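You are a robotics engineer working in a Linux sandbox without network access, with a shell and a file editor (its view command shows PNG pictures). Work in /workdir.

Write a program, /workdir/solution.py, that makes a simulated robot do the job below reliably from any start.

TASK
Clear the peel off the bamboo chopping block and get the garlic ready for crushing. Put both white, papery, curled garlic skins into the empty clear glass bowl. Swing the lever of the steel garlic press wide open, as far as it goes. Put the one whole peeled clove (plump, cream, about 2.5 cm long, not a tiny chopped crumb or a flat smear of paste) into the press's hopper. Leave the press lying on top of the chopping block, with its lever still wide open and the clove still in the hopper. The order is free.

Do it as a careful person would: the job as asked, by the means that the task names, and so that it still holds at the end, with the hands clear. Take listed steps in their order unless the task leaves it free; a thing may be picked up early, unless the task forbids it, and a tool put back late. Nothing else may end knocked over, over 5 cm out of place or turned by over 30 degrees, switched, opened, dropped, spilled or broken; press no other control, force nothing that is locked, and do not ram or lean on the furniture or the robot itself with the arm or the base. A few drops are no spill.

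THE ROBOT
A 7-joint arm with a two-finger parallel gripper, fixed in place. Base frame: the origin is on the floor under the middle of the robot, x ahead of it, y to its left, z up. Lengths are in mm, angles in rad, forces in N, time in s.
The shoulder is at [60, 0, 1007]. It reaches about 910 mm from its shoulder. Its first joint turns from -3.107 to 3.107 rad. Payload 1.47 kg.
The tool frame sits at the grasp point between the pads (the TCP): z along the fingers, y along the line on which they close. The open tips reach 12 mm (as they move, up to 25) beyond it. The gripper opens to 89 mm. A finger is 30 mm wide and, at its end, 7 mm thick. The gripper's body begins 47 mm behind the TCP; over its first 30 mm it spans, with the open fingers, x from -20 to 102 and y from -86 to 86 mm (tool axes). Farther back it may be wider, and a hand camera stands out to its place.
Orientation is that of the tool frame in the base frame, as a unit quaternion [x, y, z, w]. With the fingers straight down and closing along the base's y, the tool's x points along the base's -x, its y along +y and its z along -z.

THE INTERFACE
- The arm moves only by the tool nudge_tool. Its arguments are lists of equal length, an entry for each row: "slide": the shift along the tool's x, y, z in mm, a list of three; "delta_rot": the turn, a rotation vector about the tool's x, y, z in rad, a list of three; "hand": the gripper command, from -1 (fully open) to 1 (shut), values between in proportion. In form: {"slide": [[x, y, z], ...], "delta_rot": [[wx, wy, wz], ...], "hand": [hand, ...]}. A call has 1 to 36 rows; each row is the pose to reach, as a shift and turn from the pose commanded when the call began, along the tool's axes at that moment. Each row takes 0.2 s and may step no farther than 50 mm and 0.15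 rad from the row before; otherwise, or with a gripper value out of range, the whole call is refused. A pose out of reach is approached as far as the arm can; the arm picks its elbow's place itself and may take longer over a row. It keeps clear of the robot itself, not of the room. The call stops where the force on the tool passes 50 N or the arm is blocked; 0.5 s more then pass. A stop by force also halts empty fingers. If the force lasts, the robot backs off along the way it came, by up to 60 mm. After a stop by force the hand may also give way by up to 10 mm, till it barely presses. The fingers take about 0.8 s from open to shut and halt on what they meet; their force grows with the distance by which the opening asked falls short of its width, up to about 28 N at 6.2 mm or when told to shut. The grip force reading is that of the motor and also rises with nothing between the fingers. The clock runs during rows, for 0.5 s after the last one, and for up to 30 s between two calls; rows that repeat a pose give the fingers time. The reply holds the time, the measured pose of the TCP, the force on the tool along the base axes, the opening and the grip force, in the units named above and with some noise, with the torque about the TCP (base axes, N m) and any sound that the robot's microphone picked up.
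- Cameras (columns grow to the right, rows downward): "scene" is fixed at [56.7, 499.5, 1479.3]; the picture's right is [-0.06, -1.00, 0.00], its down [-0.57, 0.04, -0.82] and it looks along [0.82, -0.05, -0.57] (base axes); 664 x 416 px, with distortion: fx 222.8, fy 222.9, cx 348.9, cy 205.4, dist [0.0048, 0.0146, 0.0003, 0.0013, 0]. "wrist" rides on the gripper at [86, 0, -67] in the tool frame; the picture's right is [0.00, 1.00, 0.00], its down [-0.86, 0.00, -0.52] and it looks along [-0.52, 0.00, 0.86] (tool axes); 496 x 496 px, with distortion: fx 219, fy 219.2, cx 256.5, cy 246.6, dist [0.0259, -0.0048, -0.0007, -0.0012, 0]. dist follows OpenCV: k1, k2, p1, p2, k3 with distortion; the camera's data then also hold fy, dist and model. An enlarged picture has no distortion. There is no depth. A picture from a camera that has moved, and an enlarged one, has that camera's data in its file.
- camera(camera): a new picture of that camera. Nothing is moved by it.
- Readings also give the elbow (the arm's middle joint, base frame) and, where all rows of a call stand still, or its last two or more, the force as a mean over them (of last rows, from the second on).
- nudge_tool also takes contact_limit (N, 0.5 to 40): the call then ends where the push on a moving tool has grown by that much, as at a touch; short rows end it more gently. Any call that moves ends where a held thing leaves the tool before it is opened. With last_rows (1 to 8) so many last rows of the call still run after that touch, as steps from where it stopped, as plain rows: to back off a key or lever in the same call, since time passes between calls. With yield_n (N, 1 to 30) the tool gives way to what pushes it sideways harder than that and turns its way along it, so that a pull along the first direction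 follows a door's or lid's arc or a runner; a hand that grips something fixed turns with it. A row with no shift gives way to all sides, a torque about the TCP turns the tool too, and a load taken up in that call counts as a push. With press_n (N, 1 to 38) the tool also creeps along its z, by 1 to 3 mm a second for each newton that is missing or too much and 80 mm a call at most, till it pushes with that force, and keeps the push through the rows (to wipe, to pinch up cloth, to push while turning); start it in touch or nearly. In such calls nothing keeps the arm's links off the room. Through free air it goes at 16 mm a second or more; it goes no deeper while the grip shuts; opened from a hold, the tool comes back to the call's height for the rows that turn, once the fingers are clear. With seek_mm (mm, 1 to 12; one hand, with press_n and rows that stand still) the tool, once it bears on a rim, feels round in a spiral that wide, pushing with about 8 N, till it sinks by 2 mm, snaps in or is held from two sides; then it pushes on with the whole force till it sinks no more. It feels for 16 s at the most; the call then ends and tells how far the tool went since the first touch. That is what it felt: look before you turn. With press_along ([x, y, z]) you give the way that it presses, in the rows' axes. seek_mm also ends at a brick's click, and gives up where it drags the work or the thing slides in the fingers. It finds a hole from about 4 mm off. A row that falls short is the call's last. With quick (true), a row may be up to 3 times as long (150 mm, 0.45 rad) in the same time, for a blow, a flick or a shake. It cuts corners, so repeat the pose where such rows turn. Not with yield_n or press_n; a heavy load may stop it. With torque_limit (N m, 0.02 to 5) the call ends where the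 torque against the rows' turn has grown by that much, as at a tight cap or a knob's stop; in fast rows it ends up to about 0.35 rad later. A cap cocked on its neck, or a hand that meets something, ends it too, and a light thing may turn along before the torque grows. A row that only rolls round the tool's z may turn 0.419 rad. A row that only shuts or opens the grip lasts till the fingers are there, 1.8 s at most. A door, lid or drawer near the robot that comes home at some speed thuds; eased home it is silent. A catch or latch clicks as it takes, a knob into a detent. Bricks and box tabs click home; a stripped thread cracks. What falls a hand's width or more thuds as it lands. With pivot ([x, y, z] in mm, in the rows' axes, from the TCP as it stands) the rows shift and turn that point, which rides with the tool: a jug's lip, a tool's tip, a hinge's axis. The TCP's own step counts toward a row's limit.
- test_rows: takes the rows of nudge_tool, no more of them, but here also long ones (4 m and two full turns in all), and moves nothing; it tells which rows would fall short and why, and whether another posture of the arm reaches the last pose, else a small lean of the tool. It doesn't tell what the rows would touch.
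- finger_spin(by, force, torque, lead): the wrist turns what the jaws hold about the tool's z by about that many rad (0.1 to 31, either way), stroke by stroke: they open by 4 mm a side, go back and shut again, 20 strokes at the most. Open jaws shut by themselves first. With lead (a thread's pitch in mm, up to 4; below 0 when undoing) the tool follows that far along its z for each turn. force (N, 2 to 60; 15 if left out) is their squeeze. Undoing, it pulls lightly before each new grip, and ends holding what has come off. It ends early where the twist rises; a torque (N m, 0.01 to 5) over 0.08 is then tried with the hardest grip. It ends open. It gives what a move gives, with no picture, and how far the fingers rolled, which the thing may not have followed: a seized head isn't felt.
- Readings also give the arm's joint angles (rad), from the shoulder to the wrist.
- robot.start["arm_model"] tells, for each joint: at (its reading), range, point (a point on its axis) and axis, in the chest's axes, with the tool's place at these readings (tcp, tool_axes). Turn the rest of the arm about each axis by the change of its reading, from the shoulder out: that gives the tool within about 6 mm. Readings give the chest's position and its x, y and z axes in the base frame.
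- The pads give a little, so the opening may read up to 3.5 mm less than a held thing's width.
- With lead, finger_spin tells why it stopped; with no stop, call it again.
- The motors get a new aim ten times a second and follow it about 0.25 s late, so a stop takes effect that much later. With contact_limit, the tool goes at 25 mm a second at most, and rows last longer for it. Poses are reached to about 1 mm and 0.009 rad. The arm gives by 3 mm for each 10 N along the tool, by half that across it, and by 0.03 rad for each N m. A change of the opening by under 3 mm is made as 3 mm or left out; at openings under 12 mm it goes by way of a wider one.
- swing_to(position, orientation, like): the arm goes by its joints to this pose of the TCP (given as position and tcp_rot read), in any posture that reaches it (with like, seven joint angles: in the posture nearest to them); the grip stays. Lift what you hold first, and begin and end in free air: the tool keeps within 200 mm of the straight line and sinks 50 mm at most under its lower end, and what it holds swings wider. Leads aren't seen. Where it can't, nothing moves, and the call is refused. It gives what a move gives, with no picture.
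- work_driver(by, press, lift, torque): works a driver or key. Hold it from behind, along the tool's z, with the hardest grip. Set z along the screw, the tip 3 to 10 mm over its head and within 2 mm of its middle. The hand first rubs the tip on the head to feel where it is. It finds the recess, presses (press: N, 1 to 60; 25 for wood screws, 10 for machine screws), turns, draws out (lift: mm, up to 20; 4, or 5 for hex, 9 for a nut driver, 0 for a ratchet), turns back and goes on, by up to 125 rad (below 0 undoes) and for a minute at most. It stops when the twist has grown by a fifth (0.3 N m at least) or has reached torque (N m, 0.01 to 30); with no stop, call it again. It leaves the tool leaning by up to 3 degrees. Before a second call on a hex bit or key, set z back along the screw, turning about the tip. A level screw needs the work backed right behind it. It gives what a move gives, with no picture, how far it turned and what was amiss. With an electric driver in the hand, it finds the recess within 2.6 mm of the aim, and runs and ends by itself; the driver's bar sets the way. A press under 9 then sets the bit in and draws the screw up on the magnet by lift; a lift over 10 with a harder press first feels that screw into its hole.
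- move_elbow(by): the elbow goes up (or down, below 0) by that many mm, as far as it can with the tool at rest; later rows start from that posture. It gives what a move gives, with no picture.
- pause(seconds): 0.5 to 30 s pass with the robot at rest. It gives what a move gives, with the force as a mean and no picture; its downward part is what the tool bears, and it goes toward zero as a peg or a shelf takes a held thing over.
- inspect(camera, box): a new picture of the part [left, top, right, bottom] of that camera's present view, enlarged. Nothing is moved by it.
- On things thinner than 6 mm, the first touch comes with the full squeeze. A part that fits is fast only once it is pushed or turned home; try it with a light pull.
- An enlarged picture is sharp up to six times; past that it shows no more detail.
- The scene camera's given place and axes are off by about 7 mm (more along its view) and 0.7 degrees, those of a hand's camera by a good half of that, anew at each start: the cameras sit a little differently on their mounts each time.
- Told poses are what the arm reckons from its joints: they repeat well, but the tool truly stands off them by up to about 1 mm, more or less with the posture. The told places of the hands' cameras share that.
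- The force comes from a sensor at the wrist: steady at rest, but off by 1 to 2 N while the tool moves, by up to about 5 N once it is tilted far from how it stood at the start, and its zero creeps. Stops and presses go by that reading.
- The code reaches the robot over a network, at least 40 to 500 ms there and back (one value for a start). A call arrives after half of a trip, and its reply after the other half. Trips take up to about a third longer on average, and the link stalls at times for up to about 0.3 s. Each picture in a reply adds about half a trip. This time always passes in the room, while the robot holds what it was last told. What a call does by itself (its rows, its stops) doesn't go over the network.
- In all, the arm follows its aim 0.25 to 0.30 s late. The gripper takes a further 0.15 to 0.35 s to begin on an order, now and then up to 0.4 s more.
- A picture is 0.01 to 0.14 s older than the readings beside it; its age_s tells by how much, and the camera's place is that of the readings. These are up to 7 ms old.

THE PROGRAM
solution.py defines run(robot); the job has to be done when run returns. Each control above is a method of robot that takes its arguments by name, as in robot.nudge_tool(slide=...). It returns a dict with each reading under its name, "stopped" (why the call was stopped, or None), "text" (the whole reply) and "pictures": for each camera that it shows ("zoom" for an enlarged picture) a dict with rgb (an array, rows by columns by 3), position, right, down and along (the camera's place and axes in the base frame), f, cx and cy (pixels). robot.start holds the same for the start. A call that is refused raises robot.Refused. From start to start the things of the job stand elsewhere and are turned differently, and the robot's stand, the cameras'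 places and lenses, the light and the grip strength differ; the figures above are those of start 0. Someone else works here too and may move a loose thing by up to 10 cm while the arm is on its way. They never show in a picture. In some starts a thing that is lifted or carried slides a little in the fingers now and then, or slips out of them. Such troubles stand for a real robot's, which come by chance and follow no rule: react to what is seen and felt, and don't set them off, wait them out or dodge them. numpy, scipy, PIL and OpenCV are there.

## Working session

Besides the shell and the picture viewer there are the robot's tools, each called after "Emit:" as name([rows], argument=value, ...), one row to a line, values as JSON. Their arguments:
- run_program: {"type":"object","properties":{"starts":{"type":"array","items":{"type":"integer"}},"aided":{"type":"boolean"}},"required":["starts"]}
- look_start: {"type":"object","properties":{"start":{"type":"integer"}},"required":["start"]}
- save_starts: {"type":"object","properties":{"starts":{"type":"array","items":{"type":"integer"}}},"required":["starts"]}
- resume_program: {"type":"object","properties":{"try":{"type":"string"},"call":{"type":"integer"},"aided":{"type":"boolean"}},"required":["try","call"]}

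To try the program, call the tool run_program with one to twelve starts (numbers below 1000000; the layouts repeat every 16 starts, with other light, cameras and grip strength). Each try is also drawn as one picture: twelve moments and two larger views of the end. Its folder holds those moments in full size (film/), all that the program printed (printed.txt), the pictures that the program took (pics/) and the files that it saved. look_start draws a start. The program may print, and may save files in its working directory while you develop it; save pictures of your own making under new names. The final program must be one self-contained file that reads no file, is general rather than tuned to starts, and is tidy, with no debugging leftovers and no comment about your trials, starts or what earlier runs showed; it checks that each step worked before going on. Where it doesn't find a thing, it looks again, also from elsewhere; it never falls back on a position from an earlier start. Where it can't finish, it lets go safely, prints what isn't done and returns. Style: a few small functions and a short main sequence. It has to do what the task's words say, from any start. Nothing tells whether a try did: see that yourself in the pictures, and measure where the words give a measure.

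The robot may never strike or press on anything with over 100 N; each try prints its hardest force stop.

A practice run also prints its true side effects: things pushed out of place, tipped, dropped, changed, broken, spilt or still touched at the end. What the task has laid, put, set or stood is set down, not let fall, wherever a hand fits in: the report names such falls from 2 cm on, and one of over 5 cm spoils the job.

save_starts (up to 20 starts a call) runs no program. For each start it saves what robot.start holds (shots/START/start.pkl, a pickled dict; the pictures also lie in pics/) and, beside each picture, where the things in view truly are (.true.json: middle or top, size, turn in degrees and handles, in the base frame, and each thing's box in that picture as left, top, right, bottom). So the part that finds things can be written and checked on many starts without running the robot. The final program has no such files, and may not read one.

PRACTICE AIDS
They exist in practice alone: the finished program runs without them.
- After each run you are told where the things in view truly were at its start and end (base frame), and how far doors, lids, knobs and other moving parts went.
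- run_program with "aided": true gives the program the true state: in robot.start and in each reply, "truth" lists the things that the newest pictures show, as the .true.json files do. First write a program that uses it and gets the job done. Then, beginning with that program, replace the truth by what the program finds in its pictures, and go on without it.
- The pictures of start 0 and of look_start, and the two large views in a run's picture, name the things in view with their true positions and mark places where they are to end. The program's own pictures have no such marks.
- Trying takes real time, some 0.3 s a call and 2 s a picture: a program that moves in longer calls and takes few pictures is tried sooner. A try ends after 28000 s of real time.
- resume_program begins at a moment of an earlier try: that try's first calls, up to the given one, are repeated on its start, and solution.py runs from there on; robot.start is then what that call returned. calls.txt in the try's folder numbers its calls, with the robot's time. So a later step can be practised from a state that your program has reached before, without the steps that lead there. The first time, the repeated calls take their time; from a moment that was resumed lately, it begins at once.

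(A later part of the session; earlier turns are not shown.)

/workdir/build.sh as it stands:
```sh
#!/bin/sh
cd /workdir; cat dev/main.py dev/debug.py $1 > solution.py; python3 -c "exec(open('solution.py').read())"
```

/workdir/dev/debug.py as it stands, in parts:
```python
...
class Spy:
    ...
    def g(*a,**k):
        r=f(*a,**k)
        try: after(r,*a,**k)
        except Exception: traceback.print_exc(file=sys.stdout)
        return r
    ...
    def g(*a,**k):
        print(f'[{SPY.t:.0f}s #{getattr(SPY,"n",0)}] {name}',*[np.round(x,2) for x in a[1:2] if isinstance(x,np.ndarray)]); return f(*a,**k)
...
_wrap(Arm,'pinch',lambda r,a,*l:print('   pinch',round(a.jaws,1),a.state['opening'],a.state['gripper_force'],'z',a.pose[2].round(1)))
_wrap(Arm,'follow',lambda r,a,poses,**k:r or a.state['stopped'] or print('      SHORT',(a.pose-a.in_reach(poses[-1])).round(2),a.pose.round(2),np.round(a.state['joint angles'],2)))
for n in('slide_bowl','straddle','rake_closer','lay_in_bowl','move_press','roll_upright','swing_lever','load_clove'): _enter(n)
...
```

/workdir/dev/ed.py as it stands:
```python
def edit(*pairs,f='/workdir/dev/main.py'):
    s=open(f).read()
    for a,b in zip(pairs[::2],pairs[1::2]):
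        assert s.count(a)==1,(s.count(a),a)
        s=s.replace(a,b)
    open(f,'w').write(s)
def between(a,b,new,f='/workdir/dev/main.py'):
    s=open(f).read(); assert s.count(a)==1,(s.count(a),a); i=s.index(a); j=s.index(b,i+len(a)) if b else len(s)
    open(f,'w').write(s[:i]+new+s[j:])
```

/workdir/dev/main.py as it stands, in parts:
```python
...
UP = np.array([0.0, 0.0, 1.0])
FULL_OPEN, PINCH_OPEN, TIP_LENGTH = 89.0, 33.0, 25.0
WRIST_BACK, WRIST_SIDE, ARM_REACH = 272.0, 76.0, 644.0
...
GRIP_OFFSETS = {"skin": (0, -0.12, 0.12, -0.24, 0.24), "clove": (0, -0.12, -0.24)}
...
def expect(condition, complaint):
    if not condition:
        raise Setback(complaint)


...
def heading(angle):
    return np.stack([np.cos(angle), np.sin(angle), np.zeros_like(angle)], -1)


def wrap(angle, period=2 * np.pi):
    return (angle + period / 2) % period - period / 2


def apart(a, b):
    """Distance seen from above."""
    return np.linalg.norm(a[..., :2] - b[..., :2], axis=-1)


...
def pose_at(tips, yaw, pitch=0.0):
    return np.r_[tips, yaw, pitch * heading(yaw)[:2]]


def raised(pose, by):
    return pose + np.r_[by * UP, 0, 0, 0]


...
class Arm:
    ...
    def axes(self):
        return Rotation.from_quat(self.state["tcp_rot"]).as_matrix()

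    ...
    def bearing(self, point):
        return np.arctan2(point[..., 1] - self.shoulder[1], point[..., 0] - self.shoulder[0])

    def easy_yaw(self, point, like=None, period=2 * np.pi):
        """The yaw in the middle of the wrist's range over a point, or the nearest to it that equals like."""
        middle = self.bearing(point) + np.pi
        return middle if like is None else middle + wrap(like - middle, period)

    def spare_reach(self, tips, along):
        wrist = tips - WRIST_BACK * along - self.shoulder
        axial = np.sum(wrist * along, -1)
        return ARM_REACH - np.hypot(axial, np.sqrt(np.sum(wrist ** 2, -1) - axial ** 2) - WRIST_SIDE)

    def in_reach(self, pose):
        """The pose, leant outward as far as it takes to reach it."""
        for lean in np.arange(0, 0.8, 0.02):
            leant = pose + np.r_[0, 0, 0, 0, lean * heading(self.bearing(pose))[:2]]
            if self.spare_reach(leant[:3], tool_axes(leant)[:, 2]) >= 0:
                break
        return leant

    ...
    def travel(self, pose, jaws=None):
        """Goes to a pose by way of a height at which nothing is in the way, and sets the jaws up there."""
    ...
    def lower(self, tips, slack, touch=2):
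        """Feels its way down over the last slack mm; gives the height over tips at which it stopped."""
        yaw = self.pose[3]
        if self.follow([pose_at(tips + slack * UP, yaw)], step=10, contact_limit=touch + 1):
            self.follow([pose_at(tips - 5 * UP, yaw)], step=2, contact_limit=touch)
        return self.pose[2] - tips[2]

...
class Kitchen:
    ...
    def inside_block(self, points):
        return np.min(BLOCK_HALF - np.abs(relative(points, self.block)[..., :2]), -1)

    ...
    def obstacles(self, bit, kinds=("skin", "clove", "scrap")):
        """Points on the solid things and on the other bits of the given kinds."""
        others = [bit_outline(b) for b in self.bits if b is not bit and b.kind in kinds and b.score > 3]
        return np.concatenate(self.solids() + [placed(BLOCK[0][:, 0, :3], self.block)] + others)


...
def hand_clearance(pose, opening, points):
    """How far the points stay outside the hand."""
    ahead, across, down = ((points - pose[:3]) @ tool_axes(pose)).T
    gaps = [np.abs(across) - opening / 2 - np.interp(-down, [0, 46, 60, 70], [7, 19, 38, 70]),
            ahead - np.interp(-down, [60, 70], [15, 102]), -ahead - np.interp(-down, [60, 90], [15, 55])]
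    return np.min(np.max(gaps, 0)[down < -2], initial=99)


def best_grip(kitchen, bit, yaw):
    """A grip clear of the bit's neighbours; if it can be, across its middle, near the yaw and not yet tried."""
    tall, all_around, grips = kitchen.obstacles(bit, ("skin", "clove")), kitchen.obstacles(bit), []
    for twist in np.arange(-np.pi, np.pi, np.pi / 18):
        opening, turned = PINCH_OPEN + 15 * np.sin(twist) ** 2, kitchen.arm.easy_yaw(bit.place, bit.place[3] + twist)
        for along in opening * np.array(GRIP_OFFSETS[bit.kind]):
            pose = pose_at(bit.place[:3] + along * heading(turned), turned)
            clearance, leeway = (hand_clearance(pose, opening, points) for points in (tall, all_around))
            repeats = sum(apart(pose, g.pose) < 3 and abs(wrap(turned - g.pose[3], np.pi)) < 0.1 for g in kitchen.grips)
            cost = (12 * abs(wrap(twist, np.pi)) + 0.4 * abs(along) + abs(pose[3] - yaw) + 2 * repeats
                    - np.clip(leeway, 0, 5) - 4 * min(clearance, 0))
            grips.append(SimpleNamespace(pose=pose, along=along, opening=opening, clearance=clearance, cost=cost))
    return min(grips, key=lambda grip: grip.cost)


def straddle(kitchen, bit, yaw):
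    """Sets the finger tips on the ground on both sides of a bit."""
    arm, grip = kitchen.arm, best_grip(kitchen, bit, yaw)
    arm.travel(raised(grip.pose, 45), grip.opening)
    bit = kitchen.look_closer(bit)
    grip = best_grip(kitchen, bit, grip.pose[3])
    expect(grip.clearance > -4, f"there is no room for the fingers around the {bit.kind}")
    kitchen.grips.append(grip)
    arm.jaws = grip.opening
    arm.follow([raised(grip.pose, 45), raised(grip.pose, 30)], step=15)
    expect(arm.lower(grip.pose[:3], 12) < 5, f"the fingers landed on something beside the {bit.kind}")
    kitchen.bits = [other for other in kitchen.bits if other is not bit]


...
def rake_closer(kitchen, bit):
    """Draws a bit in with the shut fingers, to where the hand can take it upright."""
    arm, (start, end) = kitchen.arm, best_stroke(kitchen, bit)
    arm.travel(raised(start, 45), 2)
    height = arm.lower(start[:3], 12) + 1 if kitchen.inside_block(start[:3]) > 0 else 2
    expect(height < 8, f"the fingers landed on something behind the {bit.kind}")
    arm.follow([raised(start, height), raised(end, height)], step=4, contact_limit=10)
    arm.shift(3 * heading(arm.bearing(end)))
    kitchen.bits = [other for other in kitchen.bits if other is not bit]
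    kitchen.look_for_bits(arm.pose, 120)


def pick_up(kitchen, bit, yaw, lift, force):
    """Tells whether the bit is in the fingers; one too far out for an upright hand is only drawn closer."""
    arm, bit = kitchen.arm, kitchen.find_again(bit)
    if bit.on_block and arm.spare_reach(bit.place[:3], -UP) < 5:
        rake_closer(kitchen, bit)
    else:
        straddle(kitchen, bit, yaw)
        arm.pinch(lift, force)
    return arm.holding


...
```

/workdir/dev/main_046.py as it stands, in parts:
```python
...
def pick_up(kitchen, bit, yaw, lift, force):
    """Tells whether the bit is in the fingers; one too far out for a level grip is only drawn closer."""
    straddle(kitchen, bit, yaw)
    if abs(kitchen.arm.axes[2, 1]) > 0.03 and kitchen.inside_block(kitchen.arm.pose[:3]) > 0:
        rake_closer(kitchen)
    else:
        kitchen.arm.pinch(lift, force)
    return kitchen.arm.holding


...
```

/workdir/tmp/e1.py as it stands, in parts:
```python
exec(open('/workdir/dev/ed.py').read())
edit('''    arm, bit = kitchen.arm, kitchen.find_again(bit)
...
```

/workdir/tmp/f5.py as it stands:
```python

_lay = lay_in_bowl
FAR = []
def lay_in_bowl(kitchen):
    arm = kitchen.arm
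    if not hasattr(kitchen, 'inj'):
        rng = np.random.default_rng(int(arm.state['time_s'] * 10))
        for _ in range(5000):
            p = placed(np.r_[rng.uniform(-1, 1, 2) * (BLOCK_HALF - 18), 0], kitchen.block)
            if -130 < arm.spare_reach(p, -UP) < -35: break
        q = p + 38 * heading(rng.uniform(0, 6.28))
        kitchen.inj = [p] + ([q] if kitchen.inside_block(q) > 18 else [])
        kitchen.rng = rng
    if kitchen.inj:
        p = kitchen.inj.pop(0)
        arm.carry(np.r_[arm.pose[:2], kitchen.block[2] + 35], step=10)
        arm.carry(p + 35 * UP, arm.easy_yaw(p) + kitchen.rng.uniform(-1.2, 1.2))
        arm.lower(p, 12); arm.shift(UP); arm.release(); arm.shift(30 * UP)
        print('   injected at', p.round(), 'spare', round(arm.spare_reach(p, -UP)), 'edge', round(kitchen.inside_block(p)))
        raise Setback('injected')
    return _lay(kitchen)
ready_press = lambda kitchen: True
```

```bash
cd /workdir && cp dev/main.py dev/main_blade.py && cp dev/main_046.py dev/main.py && sed -i "s/lambda r,a,poses,\*\*k:r or/lambda r,a,poses,*x,**k:r or/" dev/debug.py && cat > tmp/e2.py <<'E'
exec(open('/workdir/dev/ed.py').read())
between('def best_grip(kitchen, bit, yaw):','def straddle(','''def best_grip(kitchen, bit, yaw):
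    """A grip clear of the bit's neighbours; if it can be, across its middle, near the yaw and not yet tried.

    A bit too far out for an upright hand has to be raked in, so there the fingers should close toward the robot.
    """
    arm, grips = kitchen.arm, []
    tall, all_around = kitchen.obstacles(bit, ("skin", "clove")), kitchen.obstacles(bit)
    raking = bit.on_block and arm.spare_reach(bit.place[:3], -UP) < 5
    for twist in np.arange(-np.pi, np.pi, np.pi / 18):
        opening, turned = PINCH_OPEN + 15 * np.sin(twist) ** 2, arm.easy_yaw(bit.place, bit.place[3] + twist)
        askew = raking * wrap(turned + np.pi / 2 - arm.bearing(bit.place), np.pi)
        for along in opening * np.array(GRIP_OFFSETS[bit.kind]):
            pose = pose_at(bit.place[:3] + along * heading(turned), turned)
            clearance, leeway = (hand_clearance(pose, opening, points) for points in (tall, all_around))
            repeats = sum(apart(pose, g.pose) < 3 and abs(wrap(turned - g.pose[3], np.pi)) < 0.1 for g in kitchen.grips)
            cost = (12 * abs(wrap(twist, np.pi)) + 10 * askew ** 2 + 0.4 * abs(along) + abs(pose[3] - yaw) + 2 * repeats
                    - np.clip(leeway, 0, 5) - 4 * min(clearance, 0))
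            grips.append(SimpleNamespace(pose=pose, along=along, opening=opening, clearance=clearance, raking=raking,
                                         cost=cost))
    return min(grips, key=lambda grip: grip.cost)


''')
edit('''one too far out for a level grip is only drawn closer."""''','''one too far out for an upright hand is only drawn closer."""''',
'''    if abs(kitchen.arm.axes[2, 1]) > 0.03 and kitchen.inside_block(kitchen.arm.pose[:3]) > 0:
''','''    if kitchen.grips[-1].raking:
''')
E
python3 tmp/e2.py && ./build.sh tmp/f5.py; cat > dev/rakes.sh <<'E'
for r in runs/$1_*; do echo "== $r"; grep -E "rake_|injected at|lower|~garlic skin|pinch|Setback|STOP|SHORT|straddle|Trace" $r/log.txt | sed 's/q7.*//; s/garlic skin now//; s/\.0,/,/g; s/\[[0-9]*s #[0-9]*\] rake/rake/' | tr -s ' ' | cut -c1-62 | tr '\n' '|' | sed 's/|\[/\n[/g' | grep -E "rake|Setback" | cut -c1-300; echo; done
E
```

```text
(no output)
```

Emit:
run_program(starts=[2008,2024,2016,2032], aided=true)

```text
start 2008: the program ran to its end; ended at 728 s after 542 calls; force stops 0; side effects: garlic press lever was not taken as far as it goes; picture: runs/052_start2008/film.png
truly, at the start (base frame, mm): garlic skin middle [742.0, 164.0, 929.0], turned 16.0 degrees; glass scraps bowl middle [770.0, -50.0, 913.0], turned -90.0 degrees; garlic skin middle [754.0, 128.0, 931.0], turned 110.0 degrees; garlic press lever middle [600.0, -207.0, 916.0], turned to -0.0 degrees (shut 0.0, open 140.0); peeled garlic clove middle [668.0, 274.0, 930.0], turned -90.0 degrees; garlic press hopper top [600.0, -149.0, 885.0], turned -90.0 degrees; garlic press middle [600.0, -212.0, 901.0], turned -90.0 degrees; chopping block top top [668.0, 274.0, 923.0], turned -90.0 degrees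; garlic paste middle [522.0, 213.0, 925.0]
truly, at the end (base frame, mm): garlic skin middle [751.0, 324.0, 929.0], turned 24.0 degrees; glass scraps bowl middle [770.0, -50.0, 913.0], turned -90.0 degrees; garlic skin middle [804.0, 219.0, 931.0], turned -126.0 degrees; garlic press lever middle [600.0, -207.0, 916.0], turned to -0.0 degrees (shut 0.0, open 140.0); peeled garlic clove middle [668.0, 274.0, 930.0], turned -90.0 degrees; garlic press hopper top [600.0, -149.0, 885.0], turned -90.0 degrees; garlic press middle [600.0, -212.0, 901.0], turned -90.0 degrees; chopping block top top [668.0, 274.0, 923.0], turned -90.0 degrees; bamboo chopping block middle [668.0, 274.0, 901.0], turned -90.0 degrees; saucer middle [945.0, 265.0, 890.0], turned -90.0 degrees; garlic paste middle [539.0, 251.0, 925.0]; garlic paste middle [522.0, 213.0, 925.0]; teaspoon middle [940.0, 385.0, 887.0], turned -6.0 degrees; egg middle [1054.0, 145.0, 904.0], turned -102.0 degrees; garlic paste middle [510.0, 281.0, 924.0]; small glass dish middle [925.0, 460.0, 897.0], turned -90.0 degrees
truly, parts that move: garlic press lever turns from 0 (shut) to 140 (open) degrees: -0 at the start, -0 to -0 on the way, -0 at the end
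Setback: injected.
Setback: the fingers landed on something beside the skin.
Not done: both skins in the bowl, the press on the block, the lever wide open, the clove in the hopper.
end 728s, 139 pictures, elbow (1116.9, 326.9) q [0.9 1.  0.4 2.1 0.4 1.8 1.8] swings 107 253s

start 2024: the program ran to its end; ended at 738 s after 517 calls; force stops 0; side effects: garlic press lever was not taken as far as it goes; picture: runs/052_start2024/film.png
truly, at the start (base frame, mm): garlic skin middle [742.0, 164.0, 929.0], turned 16.0 degrees; glass scraps bowl middle [770.0, -50.0, 913.0], turned -90.0 degrees; garlic skin middle [754.0, 128.0, 931.0], turned 110.0 degrees; garlic press lever middle [600.0, -207.0, 916.0], turned to -0.0 degrees (shut 0.0, open 140.0); peeled garlic clove middle [668.0, 274.0, 930.0], turned -90.0 degrees; garlic press hopper top [600.0, -149.0, 885.0], turned -90.0 degrees; garlic press middle [600.0, -212.0, 901.0], turned -90.0 degrees; chopping block top top [668.0, 274.0, 923.0], turned -90.0 degrees; garlic paste middle [522.0, 213.0, 925.0]
truly, at the end (base frame, mm): garlic skin middle [783.0, -51.0, 891.0], turned 13.0 degrees; glass scraps bowl middle [770.0, -50.0, 913.0], turned -90.0 degrees; garlic skin middle [807.0, 292.0, 931.0], turned -89.0 degrees; garlic press lever middle [600.0, -207.0, 916.0], turned to -0.0 degrees (shut 0.0, open 140.0); peeled garlic clove middle [667.0, 274.0, 930.0], turned -90.0 degrees; garlic press hopper top [600.0, -149.0, 885.0], turned -90.0 degrees; garlic press middle [600.0, -212.0, 901.0], turned -90.0 degrees; chopping block top top [668.0, 274.0, 923.0], turned -90.0 degrees; bamboo chopping block middle [668.0, 274.0, 901.0], turned -90.0 degrees; saucer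 middle [945.0, 265.0, 890.0], turned -90.0 degrees; teaspoon middle [940.0, 385.0, 887.0], turned -6.0 degrees; small glass dish middle [925.0, 460.0, 897.0], turned -90.0 degrees; garlic paste middle [539.0, 251.0, 925.0]; garlic paste middle [522.0, 213.0, 925.0]; garlic paste middle [510.0, 281.0, 924.0]; garlic bulb middle [1060.0, 395.0, 906.0], turned -90.0 degrees
truly, parts that move: garlic press lever turns from 0 (shut) to 140 (open) degrees: -0 at the start, -0 to -0 on the way, -0 at the end
Setback: injected.
Setback: the skin is no longer where it was.
Setback: the fingers landed on something beside the skin.
Not done: both skins in the bowl, the press on the block, the lever wide open, the clove in the hopper.
end 738s, 115 pictures, elbow (1111.0, 321.0) q [0.9 1.  0.3 2.1 0.4 1.8 1.8] swings 109 278s

start 2016: the program ran to its end; ended at 919 s after 533 calls; force stops 0; side effects: garlic press lever was not taken as far as it goes; picture: runs/052_start2016/film.png
truly, at the start (base frame, mm): garlic skin middle [738.0, 218.0, 929.0], turned 116.0 degrees; glass scraps bowl middle [709.0, -84.0, 913.0], turned -90.0 degrees; garlic skin middle [574.0, 294.0, 931.0], turned 179.0 degrees; garlic press lever middle [563.0, -265.0, 916.0], turned to -0.0 degrees (shut 0.0, open 140.0); peeled garlic clove middle [617.0, 274.0, 930.0], turned -90.0 degrees; garlic press hopper top [613.0, -237.0, 884.0], turned -151.0 degrees; garlic press middle [558.0, -268.0, 901.0], turned -151.0 degrees; chopping block top top [617.0, 274.0, 923.0], turned -90.0 degrees; crumb of garlic middle [501.0, 168.0, 925.0], turned -90.0 degrees; crumb of garlic middle [478.0, 193.0, 925.0], turned -90.0 degrees; garlic paste middle [472.0, 213.0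, 925.0]; garlic paste middle [489.0, 252.0, 925.0]; garlic paste middle [460.0, 281.0, 924.0]
truly, at the end (base frame, mm): garlic skin middle [769.0, 399.0, 929.0], turned -115.0 degrees; glass scraps bowl middle [709.0, -84.0, 913.0], turned -90.0 degrees; garlic skin middle [732.0, 400.0, 931.0], turned -89.0 degrees; garlic press lever middle [563.0, -265.0, 916.0], turned to -0.0 degrees (shut 0.0, open 140.0); peeled garlic clove middle [617.0, 274.0, 930.0], turned -90.0 degrees; garlic press hopper top [613.0, -237.0, 884.0], turned -151.0 degrees; garlic press middle [558.0, -268.0, 901.0], turned -151.0 degrees; chopping block top top [618.0, 274.0, 923.0], turned -90.0 degrees; small glass dish middle [875.0, 460.0, 897.0], turned -90.0 degrees; bamboo chopping block middle [618.0, 274.0, 901.0], turned -90.0 degrees; teaspoon middle [890.0, 385.0, 887.0], turned -6.0 degrees; saucer middle [895.0, 265.0, 890.0], turned -90.0 degrees; garlic bulb middle [991.0, 474.0, 906.0], turned -40.0 degrees; garlic bulb middle [1010.0, 395.0, 906.0], turned -90.0 degrees; salt mill top middle [1090.0, 410.0, 1009.0], turned to 0.0 degrees (shut 0.0, open 360.0); front left zone key middle [737.0, 645.0, 885.0], slid to -0.0 (shut 0.0, open 2.0)
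truly, parts that move: garlic press lever turns from 0 (shut) to 140 (open) degrees: -0 at the start, -0 to -0 on the way, -0 at the end; salt mill top turns from 0 (shut) to 360 (open) degrees: 0 at the start, 0 to 0 on the way, 0 at the end; front left zone key slides from 0 (shut) to 2 (open) mm: -0 at the start, -0 to -0 on the way, -0 at the end
Setback: injected.
Setback: the fingers landed on something beside the skin.
Setback: the skin is no longer where it was.
Not done: both skins in the bowl, the press on the block, the lever wide open, the clove in the hopper.
end 918s, 139 pictures, elbow (1110.8, 310.1) q [1.  1.  0.4 2.2 0.5 1.8 2. ] swings 107 361s

start 2032: the program ran to its end; ended at 845 s after 540 calls; force stops 0; side effects: garlic press lever was not taken as far as it goes; picture: runs/052_start2032/film.png
truly, at the start (base frame, mm): garlic skin middle [738.0, 218.0, 929.0], turned 116.0 degrees; glass scraps bowl middle [709.0, -84.0, 913.0], turned -90.0 degrees; garlic skin middle [574.0, 294.0, 931.0], turned 179.0 degrees; garlic press lever middle [563.0, -265.0, 916.0], turned to -0.0 degrees (shut 0.0, open 140.0); peeled garlic clove middle [618.0, 274.0, 930.0], turned -90.0 degrees; garlic press hopper top [613.0, -237.0, 884.0], turned -151.0 degrees; garlic press middle [558.0, -268.0, 901.0], turned -151.0 degrees; chopping block top top [618.0, 274.0, 923.0], turned -90.0 degrees; garlic paste middle [472.0, 213.0, 925.0]; garlic paste middle [489.0, 251.0, 925.0]
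truly, at the end (base frame, mm): garlic skin middle [727.0, 420.0, 929.0], turned 176.0 degrees; glass scraps bowl middle [709.0, -84.0, 913.0], turned -90.0 degrees; garlic skin middle [723.0, -86.0, 893.0], turned -178.0 degrees; garlic press lever middle [563.0, -265.0, 916.0], turned to -0.0 degrees (shut 0.0, open 140.0); peeled garlic clove middle [617.0, 274.0, 930.0], turned -90.0 degrees; garlic press hopper top [613.0, -237.0, 884.0], turned -151.0 degrees; garlic press middle [558.0, -268.0, 901.0], turned -151.0 degrees; chopping block top top [618.0, 274.0, 923.0], turned -90.0 degrees; bamboo chopping block middle [618.0, 274.0, 901.0], turned -90.0 degrees; small glass dish middle [875.0, 460.0, 897.0], turned -90.0 degrees; crumb of garlic middle [516.0, 333.0, 927.0], turned -90.0 degrees; crumb of garlic middle [504.0, 314.0, 925.0], turned -90.0 degrees; teaspoon middle [890.0, 385.0, 887.0], turned -6.0 degrees; saucer middle [895.0, 265.0, 890.0], turned -90.0 degrees; back right zone key middle [701.0, 645.0, 885.0], slid to -0.0 (shut 0.0, open 2.0); front left zone key middle [737.0, 645.0, 885.0], slid to -0.0 (shut 0.0, open 2.0)
truly, parts that move: garlic press lever turns from 0 (shut) to 140 (open) degrees: -0 at the start, -0 to -0 on the way, -0 at the end; back right zone key slides from 0 (shut) to 2 (open) mm: -0 at the start, -0 to -0 on the way, -0 at the end; front left zone key slides from 0 (shut) to 2 (open) mm: -0 at the start, -0 to -0 on the way, -0 at the end
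Setback: injected.
Setback: the fingers landed on something beside the skin.
Setback: the skin is no longer where it was.
Not done: both skins in the bowl, the press on the block, the lever wide open, the clove in the hopper.
end 845s, 119 pictures, elbow (1118.1, 293.1) q [1.  1.  0.4 2.2 0.5 1.8 1.8] swings 110 317s
```

```bash
cd /workdir && sh dev/rakes.sh 052
```

```text
== runs/052_start2008
[42s #31] straddle| lower 2.8 [754.3 130. 926. ] lean 4.2 |rake_closer| ~ (711, 115, 931.0) [(117, 0)]
[71s #50] straddle| lower 1.4 [711.3 117.3 924.5] lean 0.2 | pinch 10.5 15.1 11.8 z 924.9| lower 7.7 [803.7 216.6 930.8] lean 17.3 | injected at [804. 217. 923.] spare -80 edge 42|Setback: injected.| ~ (804, 219, 931.0) [(-126, 0)]
[114s #80] straddle| lower 2.1 [743.5 162.2 925.2] lean 2.6 |rake_closer| ~ (705, 136, 929.0) [(-26, 0)]
[139s #99] straddle| lower 1.6 [706.8 135.4 924.7] lean 0.2 | pinch 19.8 20.3 9.8 z 925.2| lower 6.4 [780.9 247.6 929.5] lean 14.5 | injected at [781. 248. 923.] spare -68 edge 64|Setback: injected.| ~ (780, 247, 929.0) [(45, 0)]
[176s #126] straddle| lower 9.5 [805.1 216.5 932.6] lean 17.9 |Setback: the fingers landed on something beside the skin.
[196s #141] straddle| lower 9.6 [805.2 216.2 932.7] lean 17.9 |Setback: the fingers landed on something beside the skin.
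[216s #156] straddle| lower 9.2 [805.3 212.5 932.3] lean 16.9 |Setback: the fingers landed on something beside the skin.
[234s #171] straddle| lower 9.1 [803.2 212.7 932.2] lean 16.6 |Setback: the fingers landed on something beside the skin.
[252s #186] straddle| lower 9.6 [802.1 208.1 932.7] lean 17.0 |Setback: the fingers landed on something beside the skin.
[271s #201] straddle| lower 9.1 [805.6 218.3 932.2] lean 17.9 |Setback: the fingers landed on something beside the skin.
[290s #216] straddle| lower 9.4 [805.8 216.6 932.5] lean 17.9 |Setback: the fingers landed on something beside the skin.
[310s #231] straddle| lower 9.4 [806.1 211.5 932.5] lean 18.2 |Setback: the fingers landed on something beside the skin.
[330s #246] straddle| lower 9.2 [804. 209. 932.3] lean 16.6 |Setback: the fingers landed on something beside the skin.
[348s #261] straddle| lower 9.3 [801.5 209.1 932.4] lean 16.4 |Setback: the fingers landed on something beside the skin.
[369s #276] straddle| lower 9.5 [803.9 216.9 932.6] lean 16.9 |Setback: the fingers landed on something beside the skin.
[389s #291] straddle| lower 9.6 [804. 213.3 932.7] lean 16.9 |Setback: the fingers landed on something beside the skin.
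[410s #306] straddle| lower 9.8 [805.4 216.2 932.9] lean 18.1 |Setback: the fingers landed on something beside the skin.
[430s #321] straddle| lower 9.3 [805.2 217.6 932.4] lean 18.1 |Setback: the fingers landed on something beside the skin.
[450s #336] straddle| lower 9.7 [805.5 216.8 932.8] lean 18.1 |Setback: the fingers landed on something beside the skin.
[470s #351] straddle| lower 8.8 [801.4 214. 931.9] lean 17.0 |Setback: the fingers landed on something beside the skin.
[490s #366] straddle| lower 9.3 [803.4 216.1 932.4] lean 17.2 |Setback: the fingers landed on something beside the skin.
[509s #381] straddle| lower 9.1 [801.7 212.3 932.2] lean 16.8 |Setback: the fingers landed on something beside the skin.
[527s #396] straddle| lower 9.3 [805.1 216.7 932.4] lean 18.1 |Setback: the fingers landed on something beside the skin.
[546s #411] straddle| lower 9.1 [803.3 211.9 932.2] lean 16.3 |Setback: the fingers landed on something beside the skin.
[566s #426] straddle| lower 8.7 [800.2 209.8 931.9] lean 16.0 |Setback: the fingers landed on something beside the skin.
[585s #441] straddle| lower 9.5 [803. 222. 932.6] lean 17.7 |Setback: the fingers landed on something beside the skin.
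[606s #456] straddle| lower 9.5 [803.6 210.9 932.6] lean 17.0 |Setback: the fingers landed on something beside the skin.
[628s #471] straddle| lower 9.7 [802.9 216. 932.8] lean 17.8 |Setback: the fingers landed on something beside the skin.
[650s #486] straddle| lower 8.4 [779.4 248.9 931.5] lean 14.6 |Setback: the fingers landed on something beside the skin.
[670s #501] straddle| lower 8.2 [798.4 210.6 931.3] lean 15.8 |Setback: the fingers landed on something beside the skin.
[691s #516] straddle| lower 7.9 [779.1 248.4 931. ] lean 14.5 |Setback: the fingers landed on something beside the skin.
[709s #531] straddle| lower 9.6 [808. 220.3 932.7] lean 18.5 |Setback: the fingers landed on something beside the skin.|

== runs/052_start2016
[51s #31] straddle| lower -0.6 [574.2 291.8 922.5] lean 0.4 | pinch 10.5 14.7 11.6 z 922.8| lower 5.4 [731.3 398.2 928.5] lean 18.8 | injected at [732. 398. 923.] spare -86 edge 61|Setback: injected.| ~ (732, 399, 931.0) [(-89, 0)]
[103s #61] straddle| lower 1.0 [737.3 220. 924.1] lean 4.9 |rake_closer| ~ (692, 208, 929.0) [(120, 0)]
[137s #80] straddle| lower -0.9 [691.9 204.9 922.2] lean 0.2 | pinch 16.7 20.5 8.2 z 922.7| lower 7.9 [769.6 397.2 931. ] lean 25.8 | injected at [770. 398. 923.] spare -117 edge 23|Setback: injected.| ~ (769, 399, 929.0) [(-118, 0)]
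[189s #111] straddle| lower 6.6 [727.1 403.4 929.7] lean 18.2 |Setback: the fingers landed on something beside the skin.
[213s #126] straddle| lower 7.6 [733.4 397.8 930.8] lean 19.0 |Setback: the fingers landed on something beside the skin.
[239s #141] straddle| lower 6.5 [728. 403.3 929.7] lean 18.3 |Setback: the fingers landed on something beside the skin.
[264s #156] straddle| lower 6.8 [729.5 399.3 930. ] lean 18.3 |Setback: the fingers landed on something beside the skin.
[288s #171] straddle| lower 7.2 [725.8 405.2 930.3] lean 17.8 |Setback: the fingers landed on something beside the skin.
[315s #186] straddle| lower 7.3 [732. 395.8 930.4] lean 18.2 |Setback: the fingers landed on something beside the skin.
[342s #201] straddle| lower 6.8 [729.1 405.3 930. ] lean 19.0 |Setback: the fingers landed on something beside the skin.
[369s #216] straddle| lower 6.8 [729.8 399.3 929.9] lean 18.4 |Setback: the fingers landed on something beside the skin.
[394s #231] straddle| lower 7.4 [729.1 399.9 930.5] lean 18.1 |Setback: the fingers landed on something beside the skin.
[419s #246] straddle| lower 6.8 [727.2 405.2 929.9] lean 18.9 |Setback: the fingers landed on something beside the skin.
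[444s #261] straddle| lower 7.2 [724.8 404.7 930.4] lean 18.2 |Setback: the fingers landed on something beside the skin.
[471s #276] straddle| lower 7.5 [733.1 397.4 930.6] lean 18.9 |Setback: the fingers landed on something beside the skin.
[496s #291] straddle| lower 7.9 [733.3 397.5 931. ] lean 19.3 |Setback: the fingers landed on something beside the skin.
[525s #306] straddle| lower 7.2 [730.5 406.2 930.3] lean 19.4 |Setback: the fingers landed on something beside the skin.
[551s #321] straddle| lower 7.0 [733.3 397.6 930.2] lean 19.0 |Setback: the fingers landed on something beside the skin.
[579s #336] straddle| lower 7.2 [729.8 400.8 930.3] lean 18.1 |Setback: the fingers landed on something beside the skin.
[604s #351] straddle| lower 6.6 [729. 405.6 929.7] lean 18.7 |Setback: the fingers landed on something beside the skin.
[629s #366] straddle| lower 7.7 [728.9 400.8 930.8] lean 18.0 |Setback: the fingers landed on something beside the skin.
[655s #381] straddle| lower 7.4 [732.9 401.6 930.6] lean 18.9 |Setback: the fingers landed on something beside the skin.
[679s #396] straddle| lower 7.4 [728.7 398.8 930.5] lean 18.1 |Setback: the fingers landed on something beside the skin.
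[705s #411] straddle| lower 7.4 [724.4 403.9 930.5] lean 17.6 |Setback: the fingers landed on something beside the skin.
[732s #426] straddle| lower 6.7 [730.8 401. 929.8] lean 18.9 |Setback: the fingers landed on something beside the skin.
[757s #441] straddle|Setback: the skin is no longer where it was.
[778s #453] straddle| lower 7.6 [729.7 401.7 930.7] lean 19.2 |Setback: the fingers landed on something beside the skin.
[804s #468] straddle| lower 8.2 [732.9 397.9 931.3] lean 19.1 |Setback: the fingers landed on something beside the skin.
[831s #483] straddle| lower 7.2 [730.8 405.8 930.3] lean 19.2 |Setback: the fingers landed on something beside the skin.
[857s #498] straddle|Setback: the skin is no longer where it was.
[876s #510] straddle| lower 7.4 [726.4 404.3 930.5] lean 18.1 |Setback: the fingers landed on something beside the skin.
[902s #525] straddle|Setback: the skin is no longer where it was.|

== runs/052_start2024
[46s #31] straddle| lower 2.5 [753.1 131.2 924.9] lean 3.3 |rake_closer| ~ (710, 115, 931.0) [(118, 0)]
[73s #50] straddle| lower 1.1 [708.5 117.5 923.6] lean 0.2 | pinch 10.5 15.2 14.6 z 924.0| lower 8.7 [804.7 288.5 931.2] lean 22.3 | injected at [805. 288. 922.] spare -103 edge 37|Setback: injected.| ~ (807, 292, 931.0) [(-89, 0)]
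[119s #80] straddle| lower 1.8 [742.3 164.6 924.2] lean 2.5 |rake_closer| ~ (706, 134, 929.0) [(-25, 0)]
[187s #129] straddle|Setback: the skin is no longer where it was.
[203s #144] straddle| lower 11.4 [805.2 290.2 933.8] lean 22.6 |Setback: the fingers landed on something beside the skin.
[220s #158] straddle| lower 11.3 [805.4 289.7 933.7] lean 22.6 |Setback: the fingers landed on something beside the skin.
[238s #172] straddle| lower 11.8 [806.7 294.2 934.3] lean 24.0 |Setback: the fingers landed on something beside the skin.
[258s #186] straddle| lower 11.4 [806.1 286.2 933.8] lean 22.7 |Setback: the fingers landed on something beside the skin.
[277s #200] straddle| lower 11.7 [805.8 290.5 934.1] lean 22.8 |Setback: the fingers landed on something beside the skin.
[298s #214] straddle| lower 10.8 [806. 290.8 933.2] lean 22.6 |Setback: the fingers landed on something beside the skin.
[318s #228] straddle| lower 11.3 [805.7 295.1 933.8] lean 22.9 |Setback: the fingers landed on something beside the skin.
[338s #242] straddle| lower 11.2 [806.4 286.1 933.6] lean 22.6 |Setback: the fingers landed on something beside the skin.
[359s #256] straddle| lower 11.3 [805.8 291. 933.8] lean 22.8 |Setback: the fingers landed on something beside the skin.
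[380s #270] straddle| lower 11.8 [807.1 298.6 934.2] lean 23.9 |Setback: the fingers landed on something beside the skin.
[398s #284] straddle| lower 10.8 [804.8 283. 933.3] lean 21.6 |Setback: the fingers landed on something beside the skin.
[418s #298] straddle| lower 11.9 [806.9 294.1 934.4] lean 24.1 |Setback: the fingers landed on something beside the skin.
[440s #312] straddle| lower 11.3 [805.2 286.2 933.7] lean 22.6 |Setback: the fingers landed on something beside the skin.
[458s #326] straddle| lower 10.8 [804.9 294.7 933.2] lean 22.7 |Setback: the fingers landed on something beside the skin.
[478s #340] straddle| lower 10.6 [807.2 286.1 933.1] lean 22.5 |Setback: the fingers landed on something beside the skin.
[497s #354] straddle| lower 11.7 [805.7 298.5 934.2] lean 24.1 |Setback: the fingers landed on something beside the skin.
[518s #368] straddle| lower 11.2 [806.1 283.2 933.6] lean 22.7 |Setback: the fingers landed on something beside the skin.
[538s #382] straddle| lower 11.5 [805.7 290.5 934. ] lean 23.0 |Setback: the fingers landed on something beside the skin.
[556s #396] straddle| lower 11.4 [804.8 290.3 933.8] lean 22.6 |Setback: the fingers landed on something beside the skin.
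[577s #409] straddle| lower 10.2 [805.7 290. 932.6] lean 22.6 |Setback: the fingers landed on something beside the skin.
[596s #423] straddle| lower 10.9 [805.8 290.6 933.3] lean 22.7 |Setback: the fingers landed on something beside the skin.
[618s #437] straddle| lower 11.2 [805.9 294.3 933.6] lean 22.7 |Setback: the fingers landed on something beside the skin.
[639s #451] straddle| lower 11.2 [806.6 286.2 933.7] lean 22.9 |Setback: the fingers landed on something beside the skin.
[659s #465] straddle| lower 11.1 [806.1 290.6 933.6] lean 22.4 |Setback: the fingers landed on something beside the skin.
[680s #479] straddle| lower 11.8 [807.1 299.2 934.2] lean 23.8 |Setback: the fingers landed on something beside the skin.
[701s #493] straddle| lower 11.2 [805. 282.8 933.7] lean 21.8 |Setback: the fingers landed on something beside the skin.
[721s #507] straddle| lower 10.8 [804.4 297.5 933.3] lean 23.0 |Setback: the fingers landed on something beside the skin.|

== runs/052_start2032
[50s #31] straddle| lower -0.7 [573.2 292.3 922.2] lean 0.0 | pinch 10.5 15.1 15.4 z 922.6| lower 4.3 [710. 383.2 927.2] lean 13.3 | injected at [710. 384. 923.] spare -60 edge 83|Setback: injected.| ~ (710, 384, 931.0) [(-94, 0)]
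[99s #61] straddle| lower 1.5 [738.1 218.6 924.4] lean 4.9 |rake_closer| ~ (693, 208, 929.0) [(122, 0)]
[129s #80] straddle| lower -0.5 [693. 206.7 922.4] lean 0.1 | pinch 16.7 20.3 10.8 z 922.9| lower 7.1 [727.3 417.4 930. ] lean 20.0 | injected at [728. 417. 923.] spare -92 edge 66|Setback: injected.| ~ (708, 377, 931.0) [(-72, 0)]| ~ (727, 419, 929.0) [(174, 0)]
[176s #111] straddle| lower 4.7 [708.8 373.9 927.5] lean 11.9 |rake_closer| ~ (665, 368, 931.0) [(-80, 0)]
[206s #130] straddle| lower 1.1 [665.8 365.1 924. ] lean 3.9 |rake_closer| ~ (620, 367, 931.0) [(-85, 0)]
[286s #178] straddle| lower 8.4 [728.6 418.5 931.3] lean 20.3 |Setback: the fingers landed on something beside the skin.
[307s #193] straddle|Setback: the skin is no longer where it was.
[328s #208] straddle| lower 8.5 [726.4 417.5 931.4] lean 20.4 |Setback: the fingers landed on something beside the skin.
[347s #222] straddle| lower 8.3 [726.3 418. 931.2] lean 20.3 |Setback: the fingers landed on something beside the skin.
[369s #236] straddle| lower 7.9 [722.1 419. 930.7] lean 18.9 |Setback: the fingers landed on something beside the skin.
[391s #250] straddle| lower 8.5 [730.4 416.5 931.4] lean 20.6 |Setback: the fingers landed on something beside the skin.
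[413s #264] straddle| lower 7.9 [722.4 420. 930.8] lean 19.0 |Setback: the fingers landed on something beside the skin.
[436s #278] straddle| lower 8.5 [726.6 417.7 931.4] lean 20.5 |Setback: the fingers landed on something beside the skin.
[460s #292] straddle| lower 8.5 [726.5 417.3 931.4] lean 20.5 |Setback: the fingers landed on something beside the skin.
[481s #306] straddle| lower 7.9 [726.2 417.8 930.8] lean 20.5 |Setback: the fingers landed on something beside the skin.
[502s #320] straddle| lower 8.5 [730.6 415.3 931.4] lean 20.4 |Setback: the fingers landed on something beside the skin.
[526s #334] straddle| lower 8.1 [723.5 420.2 931. ] lean 19.4 |Setback: the fingers landed on something beside the skin.
[549s #348] straddle| lower 8.5 [726.3 418.2 931.4] lean 20.6 |Setback: the fingers landed on something beside the skin.
[570s #362] straddle| lower 8.4 [733.5 415.5 931.3] lean 20.6 |Setback: the fingers landed on something beside the skin.
[593s #376] straddle| lower 8.1 [718.7 420.4 931. ] lean 19.4 |Setback: the fingers landed on something beside the skin.
[615s #390] straddle| lower 8.6 [733.5 414. 931.5] lean 20.6 |Setback: the fingers landed on something beside the skin.
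[636s #404] straddle| lower 8.0 [719. 421.3 930.9] lean 19.2 |Setback: the fingers landed on something beside the skin.
[656s #418] straddle| lower 8.4 [730.2 416.5 931.2] lean 20.3 |Setback: the fingers landed on something beside the skin.
[678s #432] straddle| lower 8.1 [722.6 418.9 931. ] lean 19.3 |Setback: the fingers landed on something beside the skin.
[699s #446] straddle| lower 8.2 [723.1 420. 931. ] lean 19.5 |Setback: the fingers landed on something beside the skin.
[719s #460] straddle| lower 8.4 [729.9 415. 931.3] lean 20.7 |Setback: the fingers landed on something beside the skin.
[740s #474] straddle| lower 8.6 [730.1 416.1 931.4] lean 20.2 |Setback: the fingers landed on something beside the skin.
[762s #488] straddle| lower 7.8 [723.4 421.8 930.6] lean 19.6 |Setback: the fingers landed on something beside the skin.
[783s #502] straddle| lower 8.2 [726.1 417.7 931. ] lean 20.3 |Setback: the fingers landed on something beside the skin.
[806s #516] straddle| lower 8.1 [729.7 416.5 931. ] lean 20.0 |Setback: the fingers landed on something beside the skin.
[826s #530] straddle| lower 8.5 [726. 417.9 931.4] lean 20.4 |Setback: the fingers landed on something beside the skin.|
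```

```bash
cd /workdir && cp dev/main_blade.py dev/main.py && cat > tmp/e3.py <<'E'
exec(open('/workdir/dev/ed.py').read())
edit('''    arm.travel(raised(start, 45), 2)
    height = arm.lower(start[:3], 12) + 1 if kitchen.inside_block(start[:3]) > 0 else 2
    expect(height < 8, f"the fingers landed on something behind the {bit.kind}")
''','''    start = raised(start, FINGER_THICKNESS * np.hypot(*arm.in_reach(start)[4:]))  # leaning, they stand on an edge
    arm.travel(raised(start, 45), 2)
    height = arm.lower(start[:3], 12) if kitchen.inside_block(start[:3]) > 0 else 2
    expect(height < 5, f"the fingers landed on something behind the {bit.kind}")
''','FULL_OPEN, PINCH_OPEN, TIP_LENGTH = 89.0, 33.0, 25.0','FULL_OPEN, PINCH_OPEN, TIP_LENGTH, FINGER_THICKNESS = 89.0, 33.0, 25.0, 7.0')
E
python3 tmp/e3.py && ./build.sh tmp/f5.py; cat > dev/rakes.sh <<'E'
for r in runs/$1_*; do echo "== $r"; grep -E "rake_|injected at|lower|~garlic skin|pinch|Setback|STOP|SHORT|straddle|Trace|^Not|^Done" $r/log.txt | sed 's/q7.*//; s/garlic skin now//; s/\.0,/,/g; s/^ *lower/lo/; s/injected at/inj/' | tr -s ' ' | cut -c1-52 | tr '\n' '|' | sed 's/|\[/\n[/g; s/|Setback: injected.//g' | sed 's/^\[[0-9]*s #[0-9]*\] //; s/straddle.*| inj/inj/' | grep -E "rake|Setback|inj" | cut -c1-170 | head -${2:-12}; grep -E "^Not|^Done" $r/log.txt | cut -c1-40; done
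E
```

```text
(no output)
```

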